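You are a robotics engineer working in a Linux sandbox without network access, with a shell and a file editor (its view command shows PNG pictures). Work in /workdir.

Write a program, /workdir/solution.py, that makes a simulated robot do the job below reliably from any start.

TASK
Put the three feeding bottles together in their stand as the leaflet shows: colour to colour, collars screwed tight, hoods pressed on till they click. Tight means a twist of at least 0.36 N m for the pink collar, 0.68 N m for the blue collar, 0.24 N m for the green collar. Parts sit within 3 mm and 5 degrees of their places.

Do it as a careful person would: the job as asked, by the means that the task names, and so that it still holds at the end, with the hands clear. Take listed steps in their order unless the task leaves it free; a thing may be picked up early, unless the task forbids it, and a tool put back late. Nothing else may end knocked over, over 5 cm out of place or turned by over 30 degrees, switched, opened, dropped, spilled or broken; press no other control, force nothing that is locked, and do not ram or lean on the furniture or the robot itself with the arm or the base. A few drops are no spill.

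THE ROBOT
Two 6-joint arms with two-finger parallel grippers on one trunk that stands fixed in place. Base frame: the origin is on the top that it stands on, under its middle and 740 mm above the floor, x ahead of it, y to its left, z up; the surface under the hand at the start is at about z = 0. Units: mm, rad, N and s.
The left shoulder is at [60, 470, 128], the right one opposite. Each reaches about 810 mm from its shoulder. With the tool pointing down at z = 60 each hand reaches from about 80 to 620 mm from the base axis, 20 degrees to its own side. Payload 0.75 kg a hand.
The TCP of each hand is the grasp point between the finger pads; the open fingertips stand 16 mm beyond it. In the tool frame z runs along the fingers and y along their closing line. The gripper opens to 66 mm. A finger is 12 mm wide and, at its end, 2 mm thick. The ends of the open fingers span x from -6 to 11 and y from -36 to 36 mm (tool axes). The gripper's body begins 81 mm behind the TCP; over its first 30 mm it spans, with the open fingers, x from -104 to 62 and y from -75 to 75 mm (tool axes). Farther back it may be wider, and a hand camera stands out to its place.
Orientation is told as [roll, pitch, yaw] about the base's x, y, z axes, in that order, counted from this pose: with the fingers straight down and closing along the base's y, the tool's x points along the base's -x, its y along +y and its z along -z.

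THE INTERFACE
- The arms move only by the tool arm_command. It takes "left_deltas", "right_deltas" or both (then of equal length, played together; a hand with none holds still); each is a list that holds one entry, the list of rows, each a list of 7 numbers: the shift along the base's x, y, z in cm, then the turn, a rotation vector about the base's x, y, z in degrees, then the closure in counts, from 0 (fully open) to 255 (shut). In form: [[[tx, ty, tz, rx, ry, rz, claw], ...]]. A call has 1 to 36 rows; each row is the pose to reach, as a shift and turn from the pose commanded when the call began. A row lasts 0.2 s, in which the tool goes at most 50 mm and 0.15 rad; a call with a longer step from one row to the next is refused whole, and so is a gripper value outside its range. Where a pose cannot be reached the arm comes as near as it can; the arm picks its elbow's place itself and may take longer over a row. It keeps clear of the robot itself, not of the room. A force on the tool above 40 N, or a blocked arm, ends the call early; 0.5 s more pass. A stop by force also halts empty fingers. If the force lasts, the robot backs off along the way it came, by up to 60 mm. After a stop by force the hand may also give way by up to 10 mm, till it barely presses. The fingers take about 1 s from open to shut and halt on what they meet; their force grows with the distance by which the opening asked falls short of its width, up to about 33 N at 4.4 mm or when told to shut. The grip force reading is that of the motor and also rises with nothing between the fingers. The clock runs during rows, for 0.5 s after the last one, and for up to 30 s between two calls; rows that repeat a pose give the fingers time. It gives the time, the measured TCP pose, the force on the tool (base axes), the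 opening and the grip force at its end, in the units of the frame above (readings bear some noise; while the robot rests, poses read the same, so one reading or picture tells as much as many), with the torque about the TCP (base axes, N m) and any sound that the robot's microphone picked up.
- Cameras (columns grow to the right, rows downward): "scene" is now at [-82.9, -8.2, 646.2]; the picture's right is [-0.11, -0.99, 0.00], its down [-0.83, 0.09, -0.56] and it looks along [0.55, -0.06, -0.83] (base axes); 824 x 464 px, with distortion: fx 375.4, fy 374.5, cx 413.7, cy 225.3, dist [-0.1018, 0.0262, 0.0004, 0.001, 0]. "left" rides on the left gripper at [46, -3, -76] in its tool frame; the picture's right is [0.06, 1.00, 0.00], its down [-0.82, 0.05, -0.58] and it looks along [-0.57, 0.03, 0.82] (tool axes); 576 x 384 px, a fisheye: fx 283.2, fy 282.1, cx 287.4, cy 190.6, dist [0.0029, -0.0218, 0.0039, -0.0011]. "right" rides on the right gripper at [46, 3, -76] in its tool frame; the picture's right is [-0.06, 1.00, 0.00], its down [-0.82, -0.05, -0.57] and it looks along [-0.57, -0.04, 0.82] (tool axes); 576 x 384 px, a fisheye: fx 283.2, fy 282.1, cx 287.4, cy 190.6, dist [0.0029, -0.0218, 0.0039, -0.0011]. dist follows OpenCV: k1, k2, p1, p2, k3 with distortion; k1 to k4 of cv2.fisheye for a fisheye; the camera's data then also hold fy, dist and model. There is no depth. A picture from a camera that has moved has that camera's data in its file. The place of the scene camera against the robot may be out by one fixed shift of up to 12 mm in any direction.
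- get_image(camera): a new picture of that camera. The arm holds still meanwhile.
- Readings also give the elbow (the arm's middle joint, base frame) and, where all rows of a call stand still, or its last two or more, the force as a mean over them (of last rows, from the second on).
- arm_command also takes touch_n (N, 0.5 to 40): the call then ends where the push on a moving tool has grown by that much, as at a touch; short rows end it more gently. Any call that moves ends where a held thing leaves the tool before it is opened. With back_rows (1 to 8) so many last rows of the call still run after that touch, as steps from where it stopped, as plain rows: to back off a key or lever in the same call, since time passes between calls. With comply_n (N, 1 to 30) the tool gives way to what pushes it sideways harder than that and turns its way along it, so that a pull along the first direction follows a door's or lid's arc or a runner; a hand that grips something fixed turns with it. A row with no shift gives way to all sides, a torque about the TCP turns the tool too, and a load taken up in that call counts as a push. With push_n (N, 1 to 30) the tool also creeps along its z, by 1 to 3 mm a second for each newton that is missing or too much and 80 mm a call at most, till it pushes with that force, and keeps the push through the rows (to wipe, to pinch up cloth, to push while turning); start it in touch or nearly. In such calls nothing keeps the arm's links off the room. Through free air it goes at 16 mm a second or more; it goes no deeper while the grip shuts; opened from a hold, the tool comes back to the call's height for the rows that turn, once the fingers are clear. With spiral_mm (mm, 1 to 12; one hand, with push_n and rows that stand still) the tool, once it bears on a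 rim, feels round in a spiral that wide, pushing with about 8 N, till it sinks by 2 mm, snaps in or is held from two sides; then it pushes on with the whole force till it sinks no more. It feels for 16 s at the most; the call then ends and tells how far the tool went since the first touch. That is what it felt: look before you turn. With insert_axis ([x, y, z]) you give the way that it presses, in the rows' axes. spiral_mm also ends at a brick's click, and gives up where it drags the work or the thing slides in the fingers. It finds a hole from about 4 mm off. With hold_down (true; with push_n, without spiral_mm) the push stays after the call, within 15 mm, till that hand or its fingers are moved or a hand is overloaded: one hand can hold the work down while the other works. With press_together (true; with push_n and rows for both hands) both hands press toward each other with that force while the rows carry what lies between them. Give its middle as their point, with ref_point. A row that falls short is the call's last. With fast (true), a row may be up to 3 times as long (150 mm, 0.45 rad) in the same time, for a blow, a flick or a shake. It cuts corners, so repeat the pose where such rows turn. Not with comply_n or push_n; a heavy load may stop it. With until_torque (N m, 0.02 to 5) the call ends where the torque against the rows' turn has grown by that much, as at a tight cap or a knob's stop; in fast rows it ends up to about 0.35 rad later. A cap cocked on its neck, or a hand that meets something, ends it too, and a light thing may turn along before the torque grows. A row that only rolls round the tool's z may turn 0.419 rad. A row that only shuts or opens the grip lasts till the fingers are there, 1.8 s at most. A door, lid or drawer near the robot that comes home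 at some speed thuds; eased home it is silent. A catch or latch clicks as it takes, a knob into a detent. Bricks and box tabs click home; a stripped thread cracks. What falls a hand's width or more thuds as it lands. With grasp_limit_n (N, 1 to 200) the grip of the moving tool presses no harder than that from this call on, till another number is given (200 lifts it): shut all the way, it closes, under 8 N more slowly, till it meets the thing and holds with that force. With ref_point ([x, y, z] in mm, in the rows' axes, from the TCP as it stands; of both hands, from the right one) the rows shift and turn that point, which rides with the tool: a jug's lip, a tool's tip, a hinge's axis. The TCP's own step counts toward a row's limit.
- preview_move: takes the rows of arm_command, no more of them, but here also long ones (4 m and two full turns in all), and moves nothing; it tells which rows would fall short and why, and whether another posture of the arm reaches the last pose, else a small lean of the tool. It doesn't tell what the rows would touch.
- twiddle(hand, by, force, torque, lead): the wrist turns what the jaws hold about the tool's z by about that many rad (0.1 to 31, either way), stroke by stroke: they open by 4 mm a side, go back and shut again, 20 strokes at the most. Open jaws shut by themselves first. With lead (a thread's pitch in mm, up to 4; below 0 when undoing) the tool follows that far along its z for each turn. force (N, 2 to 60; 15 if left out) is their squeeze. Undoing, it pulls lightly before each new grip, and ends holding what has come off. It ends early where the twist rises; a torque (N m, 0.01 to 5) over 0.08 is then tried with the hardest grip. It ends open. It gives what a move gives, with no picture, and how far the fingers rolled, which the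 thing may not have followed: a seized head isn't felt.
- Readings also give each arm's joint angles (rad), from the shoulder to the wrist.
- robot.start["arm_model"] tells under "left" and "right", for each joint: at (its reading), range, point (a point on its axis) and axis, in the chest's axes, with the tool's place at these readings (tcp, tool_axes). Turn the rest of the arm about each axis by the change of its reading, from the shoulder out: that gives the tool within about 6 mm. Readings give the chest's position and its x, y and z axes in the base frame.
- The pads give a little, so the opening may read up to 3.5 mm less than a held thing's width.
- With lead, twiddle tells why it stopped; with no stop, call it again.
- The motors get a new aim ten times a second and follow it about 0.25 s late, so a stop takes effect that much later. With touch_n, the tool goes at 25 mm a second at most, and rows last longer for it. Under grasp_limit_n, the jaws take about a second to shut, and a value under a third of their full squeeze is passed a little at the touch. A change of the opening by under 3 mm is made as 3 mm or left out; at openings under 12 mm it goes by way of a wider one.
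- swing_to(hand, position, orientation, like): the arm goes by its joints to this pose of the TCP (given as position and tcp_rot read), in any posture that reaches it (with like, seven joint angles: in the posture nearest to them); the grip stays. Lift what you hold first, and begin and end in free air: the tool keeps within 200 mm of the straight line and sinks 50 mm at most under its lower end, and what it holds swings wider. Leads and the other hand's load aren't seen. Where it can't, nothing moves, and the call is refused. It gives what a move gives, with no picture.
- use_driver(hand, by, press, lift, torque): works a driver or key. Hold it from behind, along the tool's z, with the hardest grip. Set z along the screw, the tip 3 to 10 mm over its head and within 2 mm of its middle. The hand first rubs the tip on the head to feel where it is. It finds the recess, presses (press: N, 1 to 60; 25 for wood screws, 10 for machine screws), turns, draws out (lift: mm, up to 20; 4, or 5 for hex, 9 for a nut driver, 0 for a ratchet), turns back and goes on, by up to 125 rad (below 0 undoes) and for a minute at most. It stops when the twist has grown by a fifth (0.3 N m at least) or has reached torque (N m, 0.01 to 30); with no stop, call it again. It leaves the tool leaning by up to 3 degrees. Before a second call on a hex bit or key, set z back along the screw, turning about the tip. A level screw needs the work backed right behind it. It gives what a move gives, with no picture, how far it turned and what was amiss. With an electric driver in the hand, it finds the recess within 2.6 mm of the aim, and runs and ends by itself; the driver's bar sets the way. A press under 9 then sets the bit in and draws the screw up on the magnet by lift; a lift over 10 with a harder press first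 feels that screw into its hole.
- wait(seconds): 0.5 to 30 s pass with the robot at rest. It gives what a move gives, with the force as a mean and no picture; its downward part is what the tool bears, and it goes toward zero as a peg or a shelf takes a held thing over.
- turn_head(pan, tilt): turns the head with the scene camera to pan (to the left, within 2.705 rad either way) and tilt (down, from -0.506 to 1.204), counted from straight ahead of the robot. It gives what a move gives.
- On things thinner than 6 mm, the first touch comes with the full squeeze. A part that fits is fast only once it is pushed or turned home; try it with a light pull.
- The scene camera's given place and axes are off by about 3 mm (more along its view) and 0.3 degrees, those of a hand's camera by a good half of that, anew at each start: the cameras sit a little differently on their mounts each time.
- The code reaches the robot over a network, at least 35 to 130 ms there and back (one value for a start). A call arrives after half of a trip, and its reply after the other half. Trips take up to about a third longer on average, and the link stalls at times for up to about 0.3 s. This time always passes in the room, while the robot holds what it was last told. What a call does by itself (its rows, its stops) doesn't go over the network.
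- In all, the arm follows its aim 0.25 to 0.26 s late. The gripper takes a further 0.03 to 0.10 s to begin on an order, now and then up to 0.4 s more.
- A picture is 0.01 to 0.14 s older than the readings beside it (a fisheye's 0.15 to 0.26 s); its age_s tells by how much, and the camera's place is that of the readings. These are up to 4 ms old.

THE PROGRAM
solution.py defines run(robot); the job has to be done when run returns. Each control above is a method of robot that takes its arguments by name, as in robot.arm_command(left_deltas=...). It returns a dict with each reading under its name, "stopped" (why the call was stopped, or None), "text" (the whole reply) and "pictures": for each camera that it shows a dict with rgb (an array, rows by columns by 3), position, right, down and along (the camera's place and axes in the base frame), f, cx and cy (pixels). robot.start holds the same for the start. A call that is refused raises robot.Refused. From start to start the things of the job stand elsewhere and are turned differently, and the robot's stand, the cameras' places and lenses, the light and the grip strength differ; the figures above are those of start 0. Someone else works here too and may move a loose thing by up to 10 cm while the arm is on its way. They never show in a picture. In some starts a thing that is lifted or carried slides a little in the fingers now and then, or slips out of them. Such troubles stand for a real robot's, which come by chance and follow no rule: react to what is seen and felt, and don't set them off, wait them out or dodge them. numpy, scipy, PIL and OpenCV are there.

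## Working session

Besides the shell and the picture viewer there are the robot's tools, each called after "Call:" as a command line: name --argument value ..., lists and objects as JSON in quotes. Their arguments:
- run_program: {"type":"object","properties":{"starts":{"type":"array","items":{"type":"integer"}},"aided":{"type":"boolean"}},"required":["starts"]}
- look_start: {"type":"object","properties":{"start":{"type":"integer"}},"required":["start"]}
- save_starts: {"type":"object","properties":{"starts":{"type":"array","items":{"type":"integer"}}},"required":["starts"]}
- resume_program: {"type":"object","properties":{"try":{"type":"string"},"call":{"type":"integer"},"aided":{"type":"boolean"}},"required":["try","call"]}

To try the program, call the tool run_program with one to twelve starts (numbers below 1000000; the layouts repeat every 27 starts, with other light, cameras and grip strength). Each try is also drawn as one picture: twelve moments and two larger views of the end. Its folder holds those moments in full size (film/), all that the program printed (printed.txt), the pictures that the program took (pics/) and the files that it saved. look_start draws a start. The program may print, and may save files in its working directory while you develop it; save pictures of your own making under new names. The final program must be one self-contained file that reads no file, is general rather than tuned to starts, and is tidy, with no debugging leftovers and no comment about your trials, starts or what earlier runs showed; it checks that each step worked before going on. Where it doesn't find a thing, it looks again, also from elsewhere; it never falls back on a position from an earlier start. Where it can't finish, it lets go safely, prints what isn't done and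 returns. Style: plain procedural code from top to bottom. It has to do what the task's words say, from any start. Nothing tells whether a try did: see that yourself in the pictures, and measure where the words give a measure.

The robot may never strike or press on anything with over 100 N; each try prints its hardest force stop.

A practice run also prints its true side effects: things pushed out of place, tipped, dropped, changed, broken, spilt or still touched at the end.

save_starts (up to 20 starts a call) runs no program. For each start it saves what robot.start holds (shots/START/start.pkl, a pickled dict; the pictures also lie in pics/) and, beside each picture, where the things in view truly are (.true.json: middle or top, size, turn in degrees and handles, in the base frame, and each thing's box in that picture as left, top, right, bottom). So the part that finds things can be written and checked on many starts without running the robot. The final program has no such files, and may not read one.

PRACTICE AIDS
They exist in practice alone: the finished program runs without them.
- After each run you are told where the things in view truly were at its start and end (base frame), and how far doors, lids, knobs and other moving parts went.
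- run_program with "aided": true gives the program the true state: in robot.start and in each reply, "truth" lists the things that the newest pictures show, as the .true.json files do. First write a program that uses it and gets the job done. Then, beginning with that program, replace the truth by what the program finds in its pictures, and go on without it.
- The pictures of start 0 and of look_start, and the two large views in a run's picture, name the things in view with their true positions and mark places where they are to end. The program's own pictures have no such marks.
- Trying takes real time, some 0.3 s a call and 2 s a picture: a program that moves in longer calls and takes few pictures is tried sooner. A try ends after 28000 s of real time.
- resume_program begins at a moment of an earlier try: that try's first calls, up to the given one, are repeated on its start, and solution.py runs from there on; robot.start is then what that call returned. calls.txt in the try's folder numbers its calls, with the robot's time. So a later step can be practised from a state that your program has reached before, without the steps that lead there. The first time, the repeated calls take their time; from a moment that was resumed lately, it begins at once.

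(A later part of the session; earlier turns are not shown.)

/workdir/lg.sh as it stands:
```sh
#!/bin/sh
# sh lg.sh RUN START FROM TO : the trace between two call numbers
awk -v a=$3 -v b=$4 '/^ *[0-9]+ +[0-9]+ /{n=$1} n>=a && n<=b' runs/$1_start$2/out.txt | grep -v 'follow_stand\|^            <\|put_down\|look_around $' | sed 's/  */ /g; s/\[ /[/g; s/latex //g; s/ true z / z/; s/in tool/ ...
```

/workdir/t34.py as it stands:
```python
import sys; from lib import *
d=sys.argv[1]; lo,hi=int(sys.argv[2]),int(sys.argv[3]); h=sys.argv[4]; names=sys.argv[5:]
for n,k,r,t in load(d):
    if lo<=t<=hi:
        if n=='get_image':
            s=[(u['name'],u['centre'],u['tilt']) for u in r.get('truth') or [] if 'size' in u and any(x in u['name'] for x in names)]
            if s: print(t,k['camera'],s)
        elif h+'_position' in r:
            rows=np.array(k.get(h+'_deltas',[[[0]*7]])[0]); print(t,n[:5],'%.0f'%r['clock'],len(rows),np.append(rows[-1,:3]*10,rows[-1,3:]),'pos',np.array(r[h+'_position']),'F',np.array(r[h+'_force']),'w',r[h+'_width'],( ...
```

```bash
cd /workdir; sh lg.sh 022 45 33 75 | cut -c1-200 | head -24; python3 t34.py runs/022_start45 37 47 right "stand" | cut -c1-170;  sh lg.sh 022 47 105 135 | cut -c1-200 | head -24; python3 t34.py runs/022_start47 108 118 right teat "bottle" | cut -c1-270
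```

```text
 38 58 settle -> [0.0 -0.8 -0.0] F [-0.4 -0.4 1.9] w 22.3 
 39 60 close_on -> right ring F [0.2 1.3 5.8] w 3.8 
 ? 40 arm_command [('stopped in row 7 (right hand)', 'the held thing left the tool; the commanded pose is now the measured one')] []
 ! 40 stopped in row 7 (right hand): the held thing left the tool; the commanded pose is now the measured one | None
Setback: stopped in row 7 (right hand): the held thing left the tool; the commanded pose is now the measured one
 40 62 put_back right
 45 70 command_anew -> right off [0.1 -0.1 -0.4] 
 49 75 search -> missing [] 
 49 75 look_around -> missing []
 49 75 best_stand_place -> <green ring [366.3 -20.2 18.0] 1°> <blue ring [450.0 -35.0 18.0] 0°> <pink ring [533.7 -49.8 18.0] 1°> 
 49 75 carry_stand <green ring [366.3 -20.2 18.0] 1°> <blue ring [450.0 -35.0 18.0] 0°> <pink ring [533.7 -49.8 18.0] 1°>
 54 85 settle -> [-0.6 0.5 -0.1] F [0.9 0.6 2.5] w 22.6 
 55 86 close_on -> right ring F [1.3 0.9 5.2] w 4.7 
 58 93 command_anew -> right off [0.1 -0.2 -5.6] 
 67 99 move_aside <pink collar [676.2 139.5 4.5] 10°> <green ring [367.7 -16.1 18.0] 0°> <blue ring [450.4 -35.0 18.2] 0°> <pink ring [533.9 -54.4 17.8] 0°>
 67 99 transfer <blue collar [639.7 235.9 8.4] 0°> <blue collar [585.0 240.0 8.0] 0°>
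 69 107 command_anew -> left off [-0.1 -0.0 0.0] 
 73 110 refit -> <blue collar [639.0 235.2 7.9] 0°> err [-0.0 0.2 -0.6] z20 tilt 0 yaw -166 sup 0.65 
 73 110 pick_up left <blue collar [639.0 235.2 7.9] 0°> axes(tilt 23 head -53)
 74 113 settle -> [-0.4 0.2 -0.9] F [-8.2 3.6 1.9] w 66.0 
37 left [('bottle stand', [467.0, -70.0, 24.0], 0)]
38 arm_c 58 6 [  8.6 -15.3 -73.9  -0.2   0.7  -1.5 169.2] pos [438.9 -85.1  42.8] F [-0.4 -0.4  1.9] w 22.3  
39 arm_c 60 2 [  0.   0.   0.   0.   0.   0. 255.] pos [438.5 -85.4  42. ] F [0.2 1.3 5.8] w 3.8  
40 arm_c 62 7 [ -2.7   4.4  98.3   1.2  -1.7   2.3 255. ] pos [439.3 -85.4 118. ] F [-1.3 -0.1 -2.1] w 0.0 stopped in row 7 (right hand): the held thing left the tool; th
41 arm_c 63 2 [  0.   0.   0.   0.   0.   0. 255.] pos [438.6 -85.9 118.2] F [-3.5 -3.7 -1.5] w 0.0  
42 wait 66 1 [0 0 0 0 0 0 0] pos [438.7 -85.8 118.4] F [-3.  -3.1 -1.2] w 0.0  
43 arm_c 67 2 [  0.    0.    0.    0.    0.    0.  176.9] pos [438.6 -86.  116.5] F [-2.6 -3.4 -1.6] w 20.0  
44 arm_c 69 8 [ -7.   10.1  78.3   0.4  -1.2   2.2 176.9] pos [434.5 -76.9 191.6] F [-0.2 -1.2 -0.1] w 20.0  
45 swing 70 1 [0 0 0 0 0 0 0] pos [434.5 -77.  191.2] F [-2.7 -2.3 -0.2] w 20.0  
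46 arm_c 75 20 [-123.4 -359.8   39.5   -2.3   -3.5  122.5    0. ] pos [ 310.8 -434.   235.8] F [3.2 1.1 2.4] w 65.9  
47 scene [('bottle stand', [452.0, -74.0, 24.0], 0)]
 107 124 refit -> <green bottle [371.0 -126.7 8.1] 0°> err [1.9 1.4 -0.4] z71 tilt 0 yaw -1 sup 0.89 
 107 124 pick_up right <green bottle [371.0 -126.7 8.1] 0°> axes(tilt 30 head 7)
 109 128 settle -> [0.5 1.3 1.4] F [-0.7 -0.8 1.6] w 66.0 
 110 129 close_on -> right bottle F [-2.3 -1.2 1.2] w 52.3 
 ? 111 arm_command [('stopped in row 6 (right hand)', 'the held thing left the tool; the commanded pose is now the measured one')] []
 ! 111 stopped in row 6 (right hand): the held thing left the tool; the commanded pose is now the measured one | None
Setback: stopped in row 6 (right hand): the held thing left the tool; the commanded pose is now the measured one
 111 131 put_back right
 113 132 check_hold -> <green bottle [374.6 -127.7 10.3] 1°> err [2.3 2.3 -1.2] z74 tilt 1 yaw -4 T [70.3 2.2 123.8] [-30.0 -0.8 -48.8] sup 0.84 w 39.3 
 114 133 command_anew -> right off [-1.4 0.5 -0.9] 
 118 134 check_hold -> <green bottle [370.0 -128.2 60.4] 1°> err [1.9 1.9 0.9] z122 tilt 1 yaw -9 T [68.5 1.9 123.1] [-28.9 -0.7 -49.5] sup 0.83 w 39.0 
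 120 138 lower -> 1.26 (aim -2) off [2.4 -0.6] F [-0.6 -0.3 6.7] w 39.0 
 125 141 refit -> <green bottle [370.9 -129.1 7.6] 0°> err [2.8 1.9 -0.9] z71 tilt 0 yaw -9 sup 0.80 
 125 141 transfer <green bottle [370.9 -129.1 7.6] 0°> <green bottle [365.1 78.7 18.7] 0° in green>
 129 144 refit -> <green bottle [370.5 -129.2 8.0] 0°> err [2.4 1.9 -0.5] z71 tilt 0 yaw -9 sup 0.88 
 129 144 pick_up right <green bottle [370.5 -129.2 8.0] 0°> axes(tilt 30 head 7)
 130 146 settle -> [0.6 1.1 0.1] F [0.2 -0.2 2.3] w 66.0 
 131 147 close_on -> right bottle F [-0.6 -1.5 2.4] w 52.5 
 133 149 check_hold -> <green bottle [371.4 -129.8 59.2] 1°> err [1.8 1.7 1.7] z120 tilt 0 yaw -9 T [44.0 0.3 80.9] [-27.8 0.3 -50.1] sup 1.03 w 52.5 
 133 149 put_in right <green bottle [365.1 78.7 18.7] 0° in green>
108 arm_c 126 6 [ 40.2   1.4 -66.9  -0.9   0.4  -0.9   0. ] pos [ 366.4 -133.8   98.1] F [-0.3 -1.   1.5] w 66.0  
109 arm_c 128 2 [ 1.9  0.3  1.1 -0.2 -0.7  0.5  0. ] pos [ 367.9 -134.6   97.8] F [-0.7 -0.8  1.6] w 66.0  
110 arm_c 129 2 [  0.   0.   0.   0.   0.   0. 255.] pos [ 368.7 -134.4   98.1] F [-2.3 -1.2  1.2] w 52.3  
111 arm_c 131 6 [  0.3   2.   63.9   1.1  -1.2   0.8 255. ] pos [ 369.8 -133.9  148.3] F [-1.   0.3 -0.1] w 39.3 stopped in row 6 (right hand): the held thing left the tool; the comma 
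112 arm_c 132 2 [  0.   0.   0.   0.   0.   0. 255.] pos [ 369.8 -134.2  149.1] F [ 0.8  0.1 -0.4] w 39.3  
113 right [('bottle stand', [446.0, 58.0, 24.0], 0), ('pink feeding bottle', [529.0, 37.0, 81.0], 0), ('latex teat', [602.0, -260.0, 31.0], 0), ('blue feeding bottle', [447.0, 57.0, 81.0], 0), ('latex teat', [649.0, -51.0, 31.0], 0), ('green feeding bottle', [373.0, -13
114 swing 133 1 [0 0 0 0 0 0 0] pos [ 368.4 -133.7  148.2] F [-0.1  0.6  0.4] w 39.3  
115 arm_c 134 5 [-10.    4.   49.7  -0.   -0.7  -4.9 255. ] pos [ 362.2 -132.8  197.2] F [ 1.3  0.3 -2.1] w 39.0  
116 right [('bottle stand', [446.0, 58.0, 24.0], 0), ('pink feeding bottle', [529.0, 37.0, 81.0], 0), ('latex teat', [602.0, -260.0, 31.0], 0), ('blue feeding bottle', [447.0, 57.0, 81.0], 0), ('latex teat', [649.0, -51.0, 31.0], 0), ('green feeding bottle', [367.0, -13
117 scene [('bottle stand', [446.0, 58.0, 24.0], 0), ('pink feeding bottle', [529.0, 37.0, 81.0], 0), ('latex teat', [602.0, -260.0, 31.0], 0), ('blue feeding bottle', [447.0, 57.0, 81.0], 0), ('latex teat', [649.0, -51.0, 31.0], 0), ('green feeding bottle', [367.0, -13
118 left [('bottle stand', [446.0, 58.0, 24.0], 0), ('pink feeding bottle', [529.0, 37.0, 81.0], 0), ('latex teat', [602.0, -260.0, 31.0], 0), ('blue feeding bottle', [447.0, 57.0, 81.0], 0), ('latex teat', [649.0, -51.0, 31.0], 0), ('green feeding bottle', [367.0, -130
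```

```bash
cd /workdir; f(){ grep -B$3 -A$4 -m1 "$2" runs/022_start$1/out.txt | grep -v "follow_stand\|^            <" | sed 's/  */ /g; s/\[ /[/g' | cut -c1-190; echo; }; f 44 "can't bring" 8 8; f 48 "isn't on its seat" 9 12; f 46 "collar isn't where" 12 6; grep -n "281\.\|  <latex" runs/022_start47/out.txt | head -8 | cut -c1-150; grep "pink collar" runs/022_start52/out.txt | cut -c1-150 | head -8
```

```text
 108 149 pick_up right <blue bottle [427.7 -403.0 32.1] 92°> axes(tilt 69 head 91)
 110 154 settle -> [-0.0 -0.4 0.1] F [-0.5 -0.8 -2.7] w 66.0 
 111 155 close_on -> right bottle F [1.5 -0.7 -0.3] w 53.0 
 113 157 check_hold -> <blue bottle [426.9 -402.6 83.0] 92°> err [3.4 2.9 2.7] true z 78 tilt 90 yaw 180 in tool [-28.7 -0.7 87.2] [21.8 0.5 -53.0] sup 0.00 w 53.0 
 113 157 put_in right <blue bottle [450.4 -35.5 17.4] 0° in blue>
 117 162 check_hold -> <blue bottle [488.1 -32.2 77.0] 26°> err [9.7 1.3 -0.8] true z 134 tilt 3 yaw -159 in tool [9.4 -0.7 93.5] [-3.6 0.5 -57.2] sup 0.31 w 53.0 
 117 162 seat_seen -> off [37.8 1.0 57.9] lean 23.0 seat-nominal [-0.2 1.7 0.4] sup 0.09/0.9 0.00/0.0 0.39/0.4 err [11.2 1.1 -1.2] true z 134 tilt 3 yaw -159 
Setback: can't bring the bottle to its place
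 117 162 put_back right
 120 166 check_hold -> <blue bottle [484.9 -32.4 114.4] 23°> err [11.8 1.9 -1.0] true z 173 tilt 3 yaw -159 in tool [7.4 -0.6 94.5] [-0.6 0.6 -57.3] sup 0.00 w 53.0 
 120 166 put_down right <blue bottle [390.0 -240.0 8.0] 0°>
 125 176 check_hold -> <blue bottle [389.1 -240.1 60.3] 0°> err [5.2 9.8 -4.2] true z 127 tilt 21 yaw -74 in tool [7.4 -0.6 94.5] [-0.6 0.6 -57.3] sup 0.00 w 53.0 
 127 179 lower -> 0.38 (aim -2) off [1.6 -0.4] F [0.8 0.9 10.5] w 53.0 
 132 183 search -> missing [] 

 329 404 check_hold -> <latex teat [533.7 -53.9 144.0] 1°> err [3.7 0.7 1.0] true z 166 tilt 1 yaw 126 in tool [24.7 1.8 16.1] [-50.4 -0.2 -27.2] sup 0.62 w 21.9 
 329 404 seat_seen -> off [-0.0 -1.8 4.9] lean 1.2 seat-nominal [-0.6 0.7 1.1] sup 0.64/0.9 0.00/0.0 0.70/0.6 err [3.7 0.8 0.7] true z 166 tilt 1 yaw 126 
 330 406 settle -> [0.2 0.1 -1.3] F [-7.9 6.7 -0.7] w 21.9 
 331 408 lower -> 4.19 (aim -2) off [0.5 -1.9] F [2.8 -2.5 5.4] w 21.9 
 334 408 check_hold -> <latex teat [534.4 -54.5 141.7] 3°> err [3.4 0.6 0.7] true z 164 tilt 8 yaw 129 in tool [25.7 2.0 17.2] [-48.8 -0.6 -30.1] sup 0.62 w 21.9 
 334 408 seat_seen -> off [0.2 0.1 3.1] lean 4.0 seat-nominal [-0.5 -1.7 1.0] sup 0.64/0.6 0.00/0.0 0.43/0.4 err [3.3 1.0 0.8] true z 164 tilt 8 yaw 129 
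 ! 336 None | thud
Setback: the latex teat isn't on its seat
 341 417 look_around 
 346 423 search -> missing [] 
 346 423 look_around -> missing []

 569 714 put_down left <blue hood [465.0 300.0 8.0] 0°>
 573 718 check_hold -> <blue hood [464.9 303.5 61.1] 2°> err [1.7 3.9 0.4] true z 85 tilt 1 yaw 94 in tool [18.5 0.1 9.5] [-51.2 -0.7 -25.8] sup 0.76 w 52.7 
 575 722 lower -> 1.00 (aim -2) off [0.1 2.0] F [-1.7 1.0 4.9] w 52.7 
 580 725 refit -> <blue hood [466.1 298.0 7.8] 0°> err [2.1 -0.1 0.0] true z 32 tilt 0 yaw 95 sup 0.84 
 580 725 move_aside <blue collar [662.0 410.9 22.4] 179°> <green ring [363.6 10.9 18.9] 0°> <blue ring [447.5 32.6 18.6] 0°> <pink ring [528.5 52.5 18.3] 0°>
 580 725 transfer <blue collar [662.0 410.9 22.4] 179°> <blue collar [585.0 288.5 35.5] 90°>
 584 734 search -> missing [('collar', 'blue')] 
 584 734 find_again -> <blue collar [661.5 410.7 22.8] 179°> => none 
 584 734 refit X <blue collar [661.5 410.7 22.8] 179°> err [0.4 4.9 -0.7] true z 12 tilt 0 yaw 97 sup 0.14
Setback: the blue collar isn't where it was
 584 734 look_around 
 588 741 search -> missing [] 
 588 741 look_around -> missing []

18:            <latex teat [ 604.6 -258.2    8.0] 0°> err [ 2.6  1.9 -0.0] true z 31 tilt 0 yaw 90
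19:            <latex teat [643.5  64.8   7.7] 0°> err [ 2.6  2.8 -0.3] true z 31 tilt 0 yaw 109
20:            <latex teat [651.1 -48.5   7.5] 2°> err [ 2.9  2.5 -0.5] true z 31 tilt 0 yaw -87 (cpu 8)
57:  91   109    find_again -> <latex teat [ 604.6 -258.2    8.0] 0°> => <latex teat [281.7 519.4  51.1] 165°> err [-358.1  463.4   -2.0] true z 31 ti
107: 149   163  transfer  <latex teat [643.5  64.8   7.7] 0°> <latex teat [528.9  39.7 137.8] 0° in pink>
129: 178   195  transfer  <latex teat [531.1  34.6 144.0] 24°> <latex teat [530.6  42.7 137.5] 0° in pink>
135: 182   199  transfer  <latex teat [651.1 -48.5   7.5] 2°> <latex teat [529.0  42.3 137.5] 0° in pink>
198: 276   303  move_aside  <latex teat [281.7 519.4  51.1] 165°> <green ring [367.4  79.1  19.3] 0°> <blue ring [449.4  60.7  19.5] 0°> <pink ring [5
            <pink collar [684.3  47.9   4.5] 9°> err [ 3.0 -8.2 -0.1] true z 16 tilt 9 yaw -81
  32    33  move_aside  <pink collar [684.3  47.9   4.5] 9°> <green ring [378.3 -20.2  18.0] 1°> <blue ring [462.0 -35.0  18.0] 0°> <pink ring [545.7 
  51    81  move_aside  <pink collar [684.3  47.9   4.5] 9°> <green ring [378.6 -25.2  18.6] 0°> <blue ring [462.9 -36.6  18.6] 1°> <pink ring [547.3 
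 200   283  move_aside  <pink collar [684.3  47.9   4.5] 9°> <green ring [379.9 -25.4  18.5] 1°> <blue ring [464.3 -36.8  18.1] 1°> <pink ring [548.6 
 231   315  move_aside  <pink collar [684.3  47.9   4.5] 9°> <green ring [378.0 -25.2  18.9] 1°> <blue ring [462.3 -37.1  18.6] 1°> <pink ring [546.6 
 398   536  move_aside  <pink collar [684.3  47.9   4.5] 9°> <green ring [377.4 -23.7  18.4] 1°> <blue ring [461.6 -36.0  17.8] 1°> <pink ring [545.8 
 398   536  move_aside  <pink collar [684.3  47.9   4.5] 9°> <green ring [377.4 -23.7  18.4] 1°> <blue ring [461.6 -36.0  17.8] 1°> <pink ring [545.8 
```

```bash
cd /workdir && wc -l src/* && cat build.sh && cat ed.py && cat src/p1*
```

```text
   178 src/p1_geom.py
   182 src/p2_motion.py
   389 src/p3_see.py
   228 src/p4_find.py
   377 src/p5_plan.py
   607 src/p6_skills.py
   191 src/p7_job.py
  2152 total
#!/bin/sh
# sh build.sh [dev]
cd /workdir; cat src/p[1-7]*.py > solution.py
[ "$1" = dev ] && printf '\n\nimport sys\nsys.path.insert(0, "/workdir")\nimport tracer\ntracer.install(globals())\n' >> solution.py
python3 -m py_compile solution.py && wc -l solution.py
def sub(path, old, new, count=1):
    s=open(path).read()
    assert s.count(old)>=1, (path, old[:60])
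    assert count!=1 or s.count(old)==1, (path, 'many', old[:60])
    open(path,'w').write(s.replace(old,new))
def between(path, a, b, new):
    s=open(path).read(); i=s.index(a); j=s.index(b,i) if b else len(s)
    open(path,'w').write(s[:i]+new+s[j:])
P1,P2,P3,P4,P5,P6,P7=['/workdir/src/'+n for n in 'p1_geom.py p2_motion.py p3_see.py p4_find.py p5_plan.py p6_skills.py p7_job.py'.split()]
"""Assembles three feeding bottles in their stand: bottles, teats, collars, hoods."""
from contextlib import suppress
from functools import lru_cache
from itertools import product

import cv2
import numpy as np
from scipy.optimize import linear_sum_assignment
from scipy.sparse.csgraph import dijkstra
from scipy.spatial.transform import Rotation

cv2.setNumThreads(1)

# ---------------------------------------------------------------- geometry

UP = np.array([0.0, 0.0, 1.0])
LEVEL = np.eye(3)
FINGERS_DOWN = np.diag([-1.0, 1.0, -1.0])
HANDS = ("left", "right")
OTHER = {"left": "right", "right": "left"}


def unit(v):
    return v / (np.linalg.norm(v, axis=-1, keepdims=True) + 1e-12)


def about(axis, angle):
    """Rotation matrices about a coordinate axis, for any array of angles."""
    m = np.zeros(np.shape(angle) + (3, 3))
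    i, j = (axis + 1) % 3, (axis + 2) % 3
    m[..., axis, axis] = 1
    m[..., i, i] = m[..., j, j] = np.cos(angle)
    m[..., j, i] = np.sin(angle)
    m[..., i, j] = -np.sin(angle)
    return m


def turn(vector):
    return cv2.Rodrigues(np.asarray(vector, float))[0]


def turn_vector(matrix):
    return Rotation.from_matrix(matrix).as_rotvec()


def frame_of(axis):
    """The smallest rotation that takes the vertical to this axis."""
    if axis[2] < -0.9999:
        return np.diag([1.0, -1.0, -1.0])
    k = np.array([[0, 0, axis[0]], [0, 0, axis[1]], [-axis[0], -axis[1], 0]])
    return np.eye(3) + k + k @ k / (1 + axis[2])


def lean_of(axis):
    return np.degrees(np.arccos(np.clip(axis[2], -1, 1)))


def tool_axes(heading, tilt):
    """Tool axes with the fingers leaning by tilt from straight down toward a heading (degrees)."""
    return about(2, np.radians(heading)) @ about(1, -np.radians(tilt)) @ FINGERS_DOWN


def combinations(*values):
    return [v.ravel() for v in np.meshgrid(*values, indexing="ij")]


# ---------------------------------------------------------------- the arms

UPPER_ARM, ELBOW_OFFSET, FOREARM, WRIST_TO_TCP = 305.85, 0.19596, 300.0, 199.8
JOINT_LOW = np.array([-2.6, -1.5, 0.5, -2.6, 0.22, -2.75])
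JOINT_HIGH = np.array([2.6, 1.18, 2.8, 2.6, 2.08, 2.75])


def arm_model(hand, error=np.zeros(18)):
    """An arm with errors of its joints (0:6), its foot (6:12) and its camera mount (12:18)."""
    side = 1.0 if hand == "left" else -1.0
    return {"sense": -side, "offset": error[:6], "foot": turn(error[9:12]),
            "shoulder": np.array([60.0, 470.0 * side, 128.0]) + error[6:9],
            "camera_shift": error[12:15], "camera_turn": turn(error[15:18])}


AS_READ = {hand: arm_model(hand) for hand in HANDS}
ARM = dict(AS_READ)


def forward(arm, joints):
    """TCP, tool axes, elbow and wrist for any array of joint readings."""
    q = np.moveaxis(joints + arm["offset"], -1, 0)
    waist = arm["foot"] @ about(2, arm["sense"] * q[0])
    elbow = arm["shoulder"] + (waist @ about(1, q[1] + ELBOW_OFFSET))[..., 2] * UPPER_ARM
    fore = waist @ about(1, q[1] + q[2])
    wrist = elbow + fore[..., 2] * FOREARM
    axes = fore @ about(2, arm["sense"] * q[3]) @ about(1, q[4]) @ about(2, arm["sense"] * q[5])
    return wrist + axes[..., 2] * WRIST_TO_TCP, axes, elbow, wrist


def inverse(arm, tcp, axes):
    """Joint readings for any array of poses; out of reach, the arm is stretched toward them."""
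    w = (tcp - axes[..., 2] * WRIST_TO_TCP - arm["shoulder"]) @ arm["foot"]
    d = np.clip(np.linalg.norm(w, axis=-1), 50, UPPER_ARM + FOREARM - 0.01)
    waist = np.arctan2(w[..., 1], w[..., 0])
    slope = np.arctan2(np.hypot(w[..., 0], w[..., 1]), w[..., 2])
    upper = slope - np.arccos((UPPER_ARM ** 2 + d * d - FOREARM ** 2) / (2 * UPPER_ARM * d))
    fore = slope + np.arccos((FOREARM ** 2 + d * d - UPPER_ARM ** 2) / (2 * FOREARM * d))
    m = np.swapaxes(arm["foot"] @ about(2, waist) @ about(1, fore), -1, -2) @ axes
    q = [arm["sense"] * waist, upper - ELBOW_OFFSET, fore - upper + ELBOW_OFFSET,
         arm["sense"] * np.arctan2(m[..., 1, 2], m[..., 0, 2]),
         np.arccos(np.clip(m[..., 2, 2], -1, 1)),
         arm["sense"] * np.arctan2(m[..., 2, 1], -m[..., 2, 0])]
    return np.stack(q, -1) - arm["offset"]


def joint_room(joints):
    """How far the nearest joint is from the end of the range that is used (rad)."""
    return np.minimum(joints - JOINT_LOW, JOINT_HIGH - joints).min(-1)


def jacobian(arm, joints):
    tcp, axes, elbow, wrist = forward(arm, joints)
    pivots = np.array([arm["shoulder"]] * 2 + [elbow] + [wrist] * 3)
    steps = forward(arm, joints + 1e-5 * np.eye(6))[1] @ axes.T
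    spins = np.stack([steps[:, 2, 1], steps[:, 0, 2], steps[:, 1, 0]], 1) / 1e-5
    return np.vstack([np.cross(spins, tcp - pivots).T, spins.T])


# ---------------------------------------------------------------- room to move

# Balls (x, y, z, radius) that cover the hand in tool axes; a finger's y counts from its pad.
FINGER_BALLS = np.array([
    [3.5, 0.5, 12, 4.5], [3, 2, 3, 6.5], [3, 4, -8, 8.5], [-3, 7, -21, 8.5], [10, 7, -21, 8.5],
    [-6, 11, -36, 11], [14, 11, -36, 11], [-7, 14, -53, 13], [16, 14, -53, 13], [3, 14, -68, 17]])
BODY_BALLS = np.array([
    [0, -56, -95, 23], [0, -28, -95, 23], [0, 0, -95, 23], [0, 28, -95, 23], [0, 56, -95, 23],
    [47, 0, -85, 17], [-82, 0, -105, 32], [-42, 0, -118, 24], [0, 0, -130, 36],
    [0, 0, -167, 40], [0, 0, -200, 36]])
FOREARM_BALLS = np.array([[0.87, 32], [0.73, 34], [0.59, 32], [0.45, 30], [0.31, 34], [0.17, 44], [0, 52]])
UPPER_ARM_BALLS = np.array([[295, 38], [260, 27], [230, 26], [200, 26], [170, 26], [135, 28], [40, 60]])
ON_FINGERS = 2 * len(FINGER_BALLS)


def arm_balls(hand, joints, opening, load=np.zeros((0, 4))):
    """Centres and radii of the balls that cover the fingers, the hand, the links and a load."""
    arm = ARM[hand]
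    finger = FINGER_BALLS + [0, opening / 2, 0, 0]
    local = np.vstack([finger, finger * [1, -1, 1, 1], load, BODY_BALLS])
    tcp, axes, elbow, wrist = forward(arm, joints)
    elbow, wrist = elbow[..., None, :], wrist[..., None, :]
    q = np.moveaxis(joints + arm["offset"], -1, 0)
    bar = (arm["foot"] @ about(2, arm["sense"] * q[0]) @ about(1, q[1]))[..., None, :, 2]
    centres = [tcp[..., None, :] + local[:, :3] @ np.swapaxes(axes, -1, -2),
               elbow + FOREARM_BALLS[:, :1] * (wrist - elbow),
               arm["shoulder"] + UPPER_ARM_BALLS[:, :1] * bar]
    radii = [local[:, 3], FOREARM_BALLS[:, 1], UPPER_ARM_BALLS[:, 1]]
    return np.concatenate(centres, -2), np.concatenate(radii)


def cylinder_distances(points, cylinders):
    """Distance from each point to the nearest of some cylinders: rows of centre, axis, radius, half length."""
    flat = points.reshape(-1, 3).astype(np.float32).T
    square, least = np.sum(flat ** 2, 0), np.full(flat.shape[1], 1e6, np.float32)
    for row in cylinders.astype(np.float32):
        centre, axis = row[:3], row[3:6]
        along = axis @ flat - axis @ centre
        out = np.sqrt(np.maximum(square - (2 * centre) @ flat + centre @ centre - along ** 2, 0)) - row[6]
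        least = np.minimum(least, np.maximum(out, 0) ** 2 + np.maximum(np.abs(along) - row[7], 0) ** 2)
    return np.sqrt(least).reshape(points.shape[:-1])


def box_distances(points, box):
    centre, axes, half = box
    d = np.abs((points - centre) @ axes) - half
    return np.linalg.norm(np.maximum(d, 0), axis=-1) + np.minimum(d.max(-1), 0)


def ball_gaps(centres, radii, others, other_radii):
    """The least gap between each set of balls and one other set."""
    square = np.sum(centres ** 2, -1)[..., None] - 2 * centres @ others.T + np.sum(others ** 2, 1)
    return (np.sqrt(np.maximum(square, 0)) - radii[:, None] - other_radii).min((-1, -2))
```

```bash
cd /workdir && cat src/p2*
```

```text
# ---------------------------------------------------------------- moving the arms

STIFFNESS = np.array([43, 265, 227, 10.5, 37, 10.4]) * 1000     # N mm per rad
OUT_OF_REACH = "out of reach"
READING = {}    # the newest readings
COMMAND = {}    # per hand: the joints last commanded
CLAW = {}       # per hand: the closure last commanded
SLIDING = {}    # per hand: the way each joint last moved
TRIM = {}       # per hand: the fine correction in force
ADRIFT = set()  # the hands whose command is known only roughly, since a stop
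SOUNDS = []     # what the microphone has picked up


def read_pose(hand):
    axes = Rotation.from_euler("xyz", READING[hand + "_tcp_rot"]).as_matrix() @ FINGERS_DOWN
    return np.array(READING[hand + "_position"], float), axes


def joints_at(hand, tcp, axes):
    """The joint readings, sharpened by a pose read with them."""
    q = np.delete(np.array(READING[hand + "_joint angles"], float), 2)
    p, r = forward(AS_READ[hand], q)[:2]
    weight = np.array([0.01, 0.01, 0.01, 1, 1, 1])
    j = jacobian(AS_READ[hand], q) * weight[:, None]
    miss = np.concatenate([tcp - p, turn_vector(axes @ r.T)]) * weight
    return q + np.linalg.solve(j.T @ j + np.eye(6), j.T @ miss)


def joints_now(hand):
    return joints_at(hand, *read_pose(hand))


def pose_now(hand):
    return forward(ARM[hand], joints_now(hand))[:2]


def opening_now(hand):
    return READING[hand + "_width"]


def claw_for(opening):
    return float(np.clip((66 - opening) / 0.26, 0, 255))


def joint_lag(hand, joints):
    """By how much the soft joints sag, and half the band within which friction holds them."""
    tcp, _, _, wrist = forward(AS_READ[hand], joints)
    reach = np.linalg.norm(((tcp + wrist) / 2 - AS_READ[hand]["shoulder"])[..., :2], axis=-1)
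    load = ((reach - 100) / 520)[..., None]
    sag = np.array([0, -0.002, -0.0097, 0, -0.0016, 0]) + load * [0, -0.022, 0, 0, 0, 0]
    return sag, np.array([0.0054, 0, 0.008, 0.0036, 0.0024, 0.0063]) + load * [0, 0.0145, 0, 0, 0, 0]


def with_lead(hand, path, force=None):
    """Joint commands under which the arm follows a path, and presses with a force if given."""
    sag, band = joint_lag(hand, path)
    commands, last = path + sag + TRIM[hand], joints_now(hand)
    for i, q in enumerate(path):
        moves = np.abs(q - last) > 0.0015
        SLIDING[hand] = np.where(moves, np.sign(q - last), SLIDING[hand])
        last = np.where(moves, q, last)
        commands[i] += SLIDING[hand] * band[i]
        if force is not None:
            commands[i] += np.broadcast_to(force, (len(path), 3))[i] @ jacobian(ARM[hand], q)[:3] / STIFFNESS
    return commands


def step_sizes(hand, path, shift, swing):
    """The steps of a joint path, in units of the given shift (mm) or swing (rad) of the tool."""
    tcp, axes = forward(AS_READ[hand], path)[:2]
    cosine = (np.sum(axes[1:] * axes[:-1], (1, 2)) - 1) / 2
    return np.max([np.linalg.norm(np.diff(tcp, axis=0), axis=1) / shift,
                   np.arccos(np.clip(cosine, -1, 1)) / swing,
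                   np.abs(np.diff(path, axis=0)).max(1) / (1.6 * swing)], 0)


def resample(rows, places):
    return np.stack([np.interp(places, np.arange(len(rows)), c) for c in rows.T], 1)


def paced(hand, corners, shift=42, swing=0.13):
    """Rows along a joint path, at most this shift and swing apart and gentle at both ends."""
    fine = resample(np.array(corners), np.linspace(0, len(corners) - 1, 12 * len(corners) - 11))
    gone = np.concatenate([[0], np.cumsum(step_sizes(hand, fine, shift, swing) + 1e-9)])
    n = int(gone[-1] + 2.3)
    pace = np.minimum(1, np.minimum(0.5 * np.arange(1, n + 1), 0.36 * np.arange(n, 0, -1)))
    return resample(fine, np.interp(np.cumsum(pace) / pace.sum() * gone[-1], gone, np.arange(len(fine))))


def drive(robot, commands, rest=1, claws=None, **options):
    """Plays joint commands on one hand or both; gives the reason if they ended early."""
    n = max(len(c) for c in commands.values()) + rest
    paths = {h: resample(np.vstack([COMMAND[h], c]), np.arange(n + 1)) for h, c in commands.items()}
    places = np.arange(n + 1.0)
    for _ in range(3):
        sizes = np.max([step_sizes(h, resample(p, places), 47, 0.142) for h, p in paths.items()], 0)
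        places = np.hstack([0] + [np.linspace(a, b, int(size) + 2)[1:] for a, b, size in zip(places, places[1:], sizes)])
    for chunk in np.array_split(places[1:], (len(places) + 34) // 36):
        rows = {}
        for hand, path in paths.items():
            tcp, axes = forward(AS_READ[hand], np.vstack([COMMAND[hand], resample(path, chunk)]))[:2]
            claw = [CLAW[hand] if claws is None else claws[min(int(np.ceil(c)), len(claws)) - 1] for c in chunk]
            rows[hand + "_deltas"] = [np.column_stack([
                (tcp[1:] - tcp[0]) / 10, np.degrees(turn_vector(axes[1:] @ axes[0].T)), claw]).tolist()]
        reply = robot.arm_command(**rows, **options)
        READING.update(reply)
        SOUNDS.append(str(reply.get("heard") or ""))
        for hand, path in paths.items():
            COMMAND[hand], CLAW[hand] = resample(path, chunk[-1:])[0], rows[hand + "_deltas"][0][-1][6]
        if reply["stopped"] or OUT_OF_REACH in reply["text"]:
            for hand in HANDS if reply["stopped"] else paths:
                COMMAND[hand] = joints_now(hand)
                ADRIFT.add(hand)
            return reply["stopped"] or OUT_OF_REACH
    return None


def command_anew(robot, hand, joints):
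    """Sends an arm to nearby joints by an absolute command, on which later shifts can build."""
    command = with_lead(hand, joints[None])[0]
    tcp, axes = forward(AS_READ[hand], command)[:2]
    angles = Rotation.from_matrix(axes @ FINGERS_DOWN).as_euler("xyz")
    with suppress(robot.Refused):
        READING.update(robot.swing_to(hand=hand, position=tcp.tolist(), orientation=angles.tolist(),
                                      like=list(READING[hand + "_joint angles"])))
        COMMAND[hand] = command
        ADRIFT.discard(hand)


def line_to(hand, tcp, axes, step=8):
    """The joints along a straight line from the hand's pose to the given one."""
    p, r = pose_now(hand)
    swing = turn_vector(axes @ r.T)
    n = int(max(np.linalg.norm(tcp - p) / step, np.linalg.norm(swing) / 0.05)) + 1
    t = np.arange(n + 1)[:, None] / n
    return inverse(ARM[hand], p + t * (tcp - p), Rotation.from_rotvec(t * swing).as_matrix() @ r)


def glide(robot, hand, tcp, axes, step=16, rest=1):
    """Moves the hand straight to a pose."""
    return drive(robot, {hand: with_lead(hand, paced(hand, line_to(hand, tcp, axes), step))}, rest)


def nudge(robot, hand, change, rows=1):
    """Turns some joints a little from the command in force, and leaves the others as they are."""
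    change = change * (np.abs(change) > 0.001)
    way = np.where(change != 0, np.sign(change), SLIDING[hand])
    start = COMMAND[hand] + 0.85 * (way - SLIDING[hand]) * joint_lag(hand, joints_now(hand))[1]
    SLIDING[hand] = way
    return drive(robot, {hand: np.linspace(start, start + change, rows + 1)[1:]})


def settle(robot, hand, point, target, within, tries):
    """Brings a point that rides with the tool to a target, mainly by the light wrist joints; gives the miss."""
    for attempt in range(tries + 1):
        q = joints_now(hand)
        tcp, axes = forward(ARM[hand], q)[:2]
        miss = target - tcp - axes @ point
        if attempt == tries or (np.linalg.norm(miss[:2]) < within and abs(miss[2]) < 2.5):
            return miss
        j = jacobian(ARM[hand], q)
        j = j[:3] + np.cross(j[3:].T, axes @ point).T
        freedom = np.array([0.5 if np.linalg.norm(miss[:2]) > 3 else 0, 0, 0.6, 1, 1, 0])
        j = j * freedom
        change = freedom * (j.T @ np.linalg.solve(j @ j.T + 400 * np.eye(3), np.clip(miss, -8, 8)))
        TRIM[hand] = TRIM[hand] + change
        nudge(robot, hand, change)


def set_grip(robot, hand, claw, limit=200):
    CLAW[hand] = claw
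    return drive(robot, {hand: COMMAND[hand][None]}, grasp_limit_n=limit)


def wake(robot):
    """Gives both arms a known command, a little above where they are."""
    for hand in HANDS:
        COMMAND[hand], CLAW[hand], SLIDING[hand], TRIM[hand] = joints_now(hand), 0, np.zeros(6), np.zeros(6)
        ADRIFT.add(hand)
        command_anew(robot, hand, inverse(AS_READ[hand], read_pose(hand)[0] + 5 * UP, FINGERS_DOWN))
```

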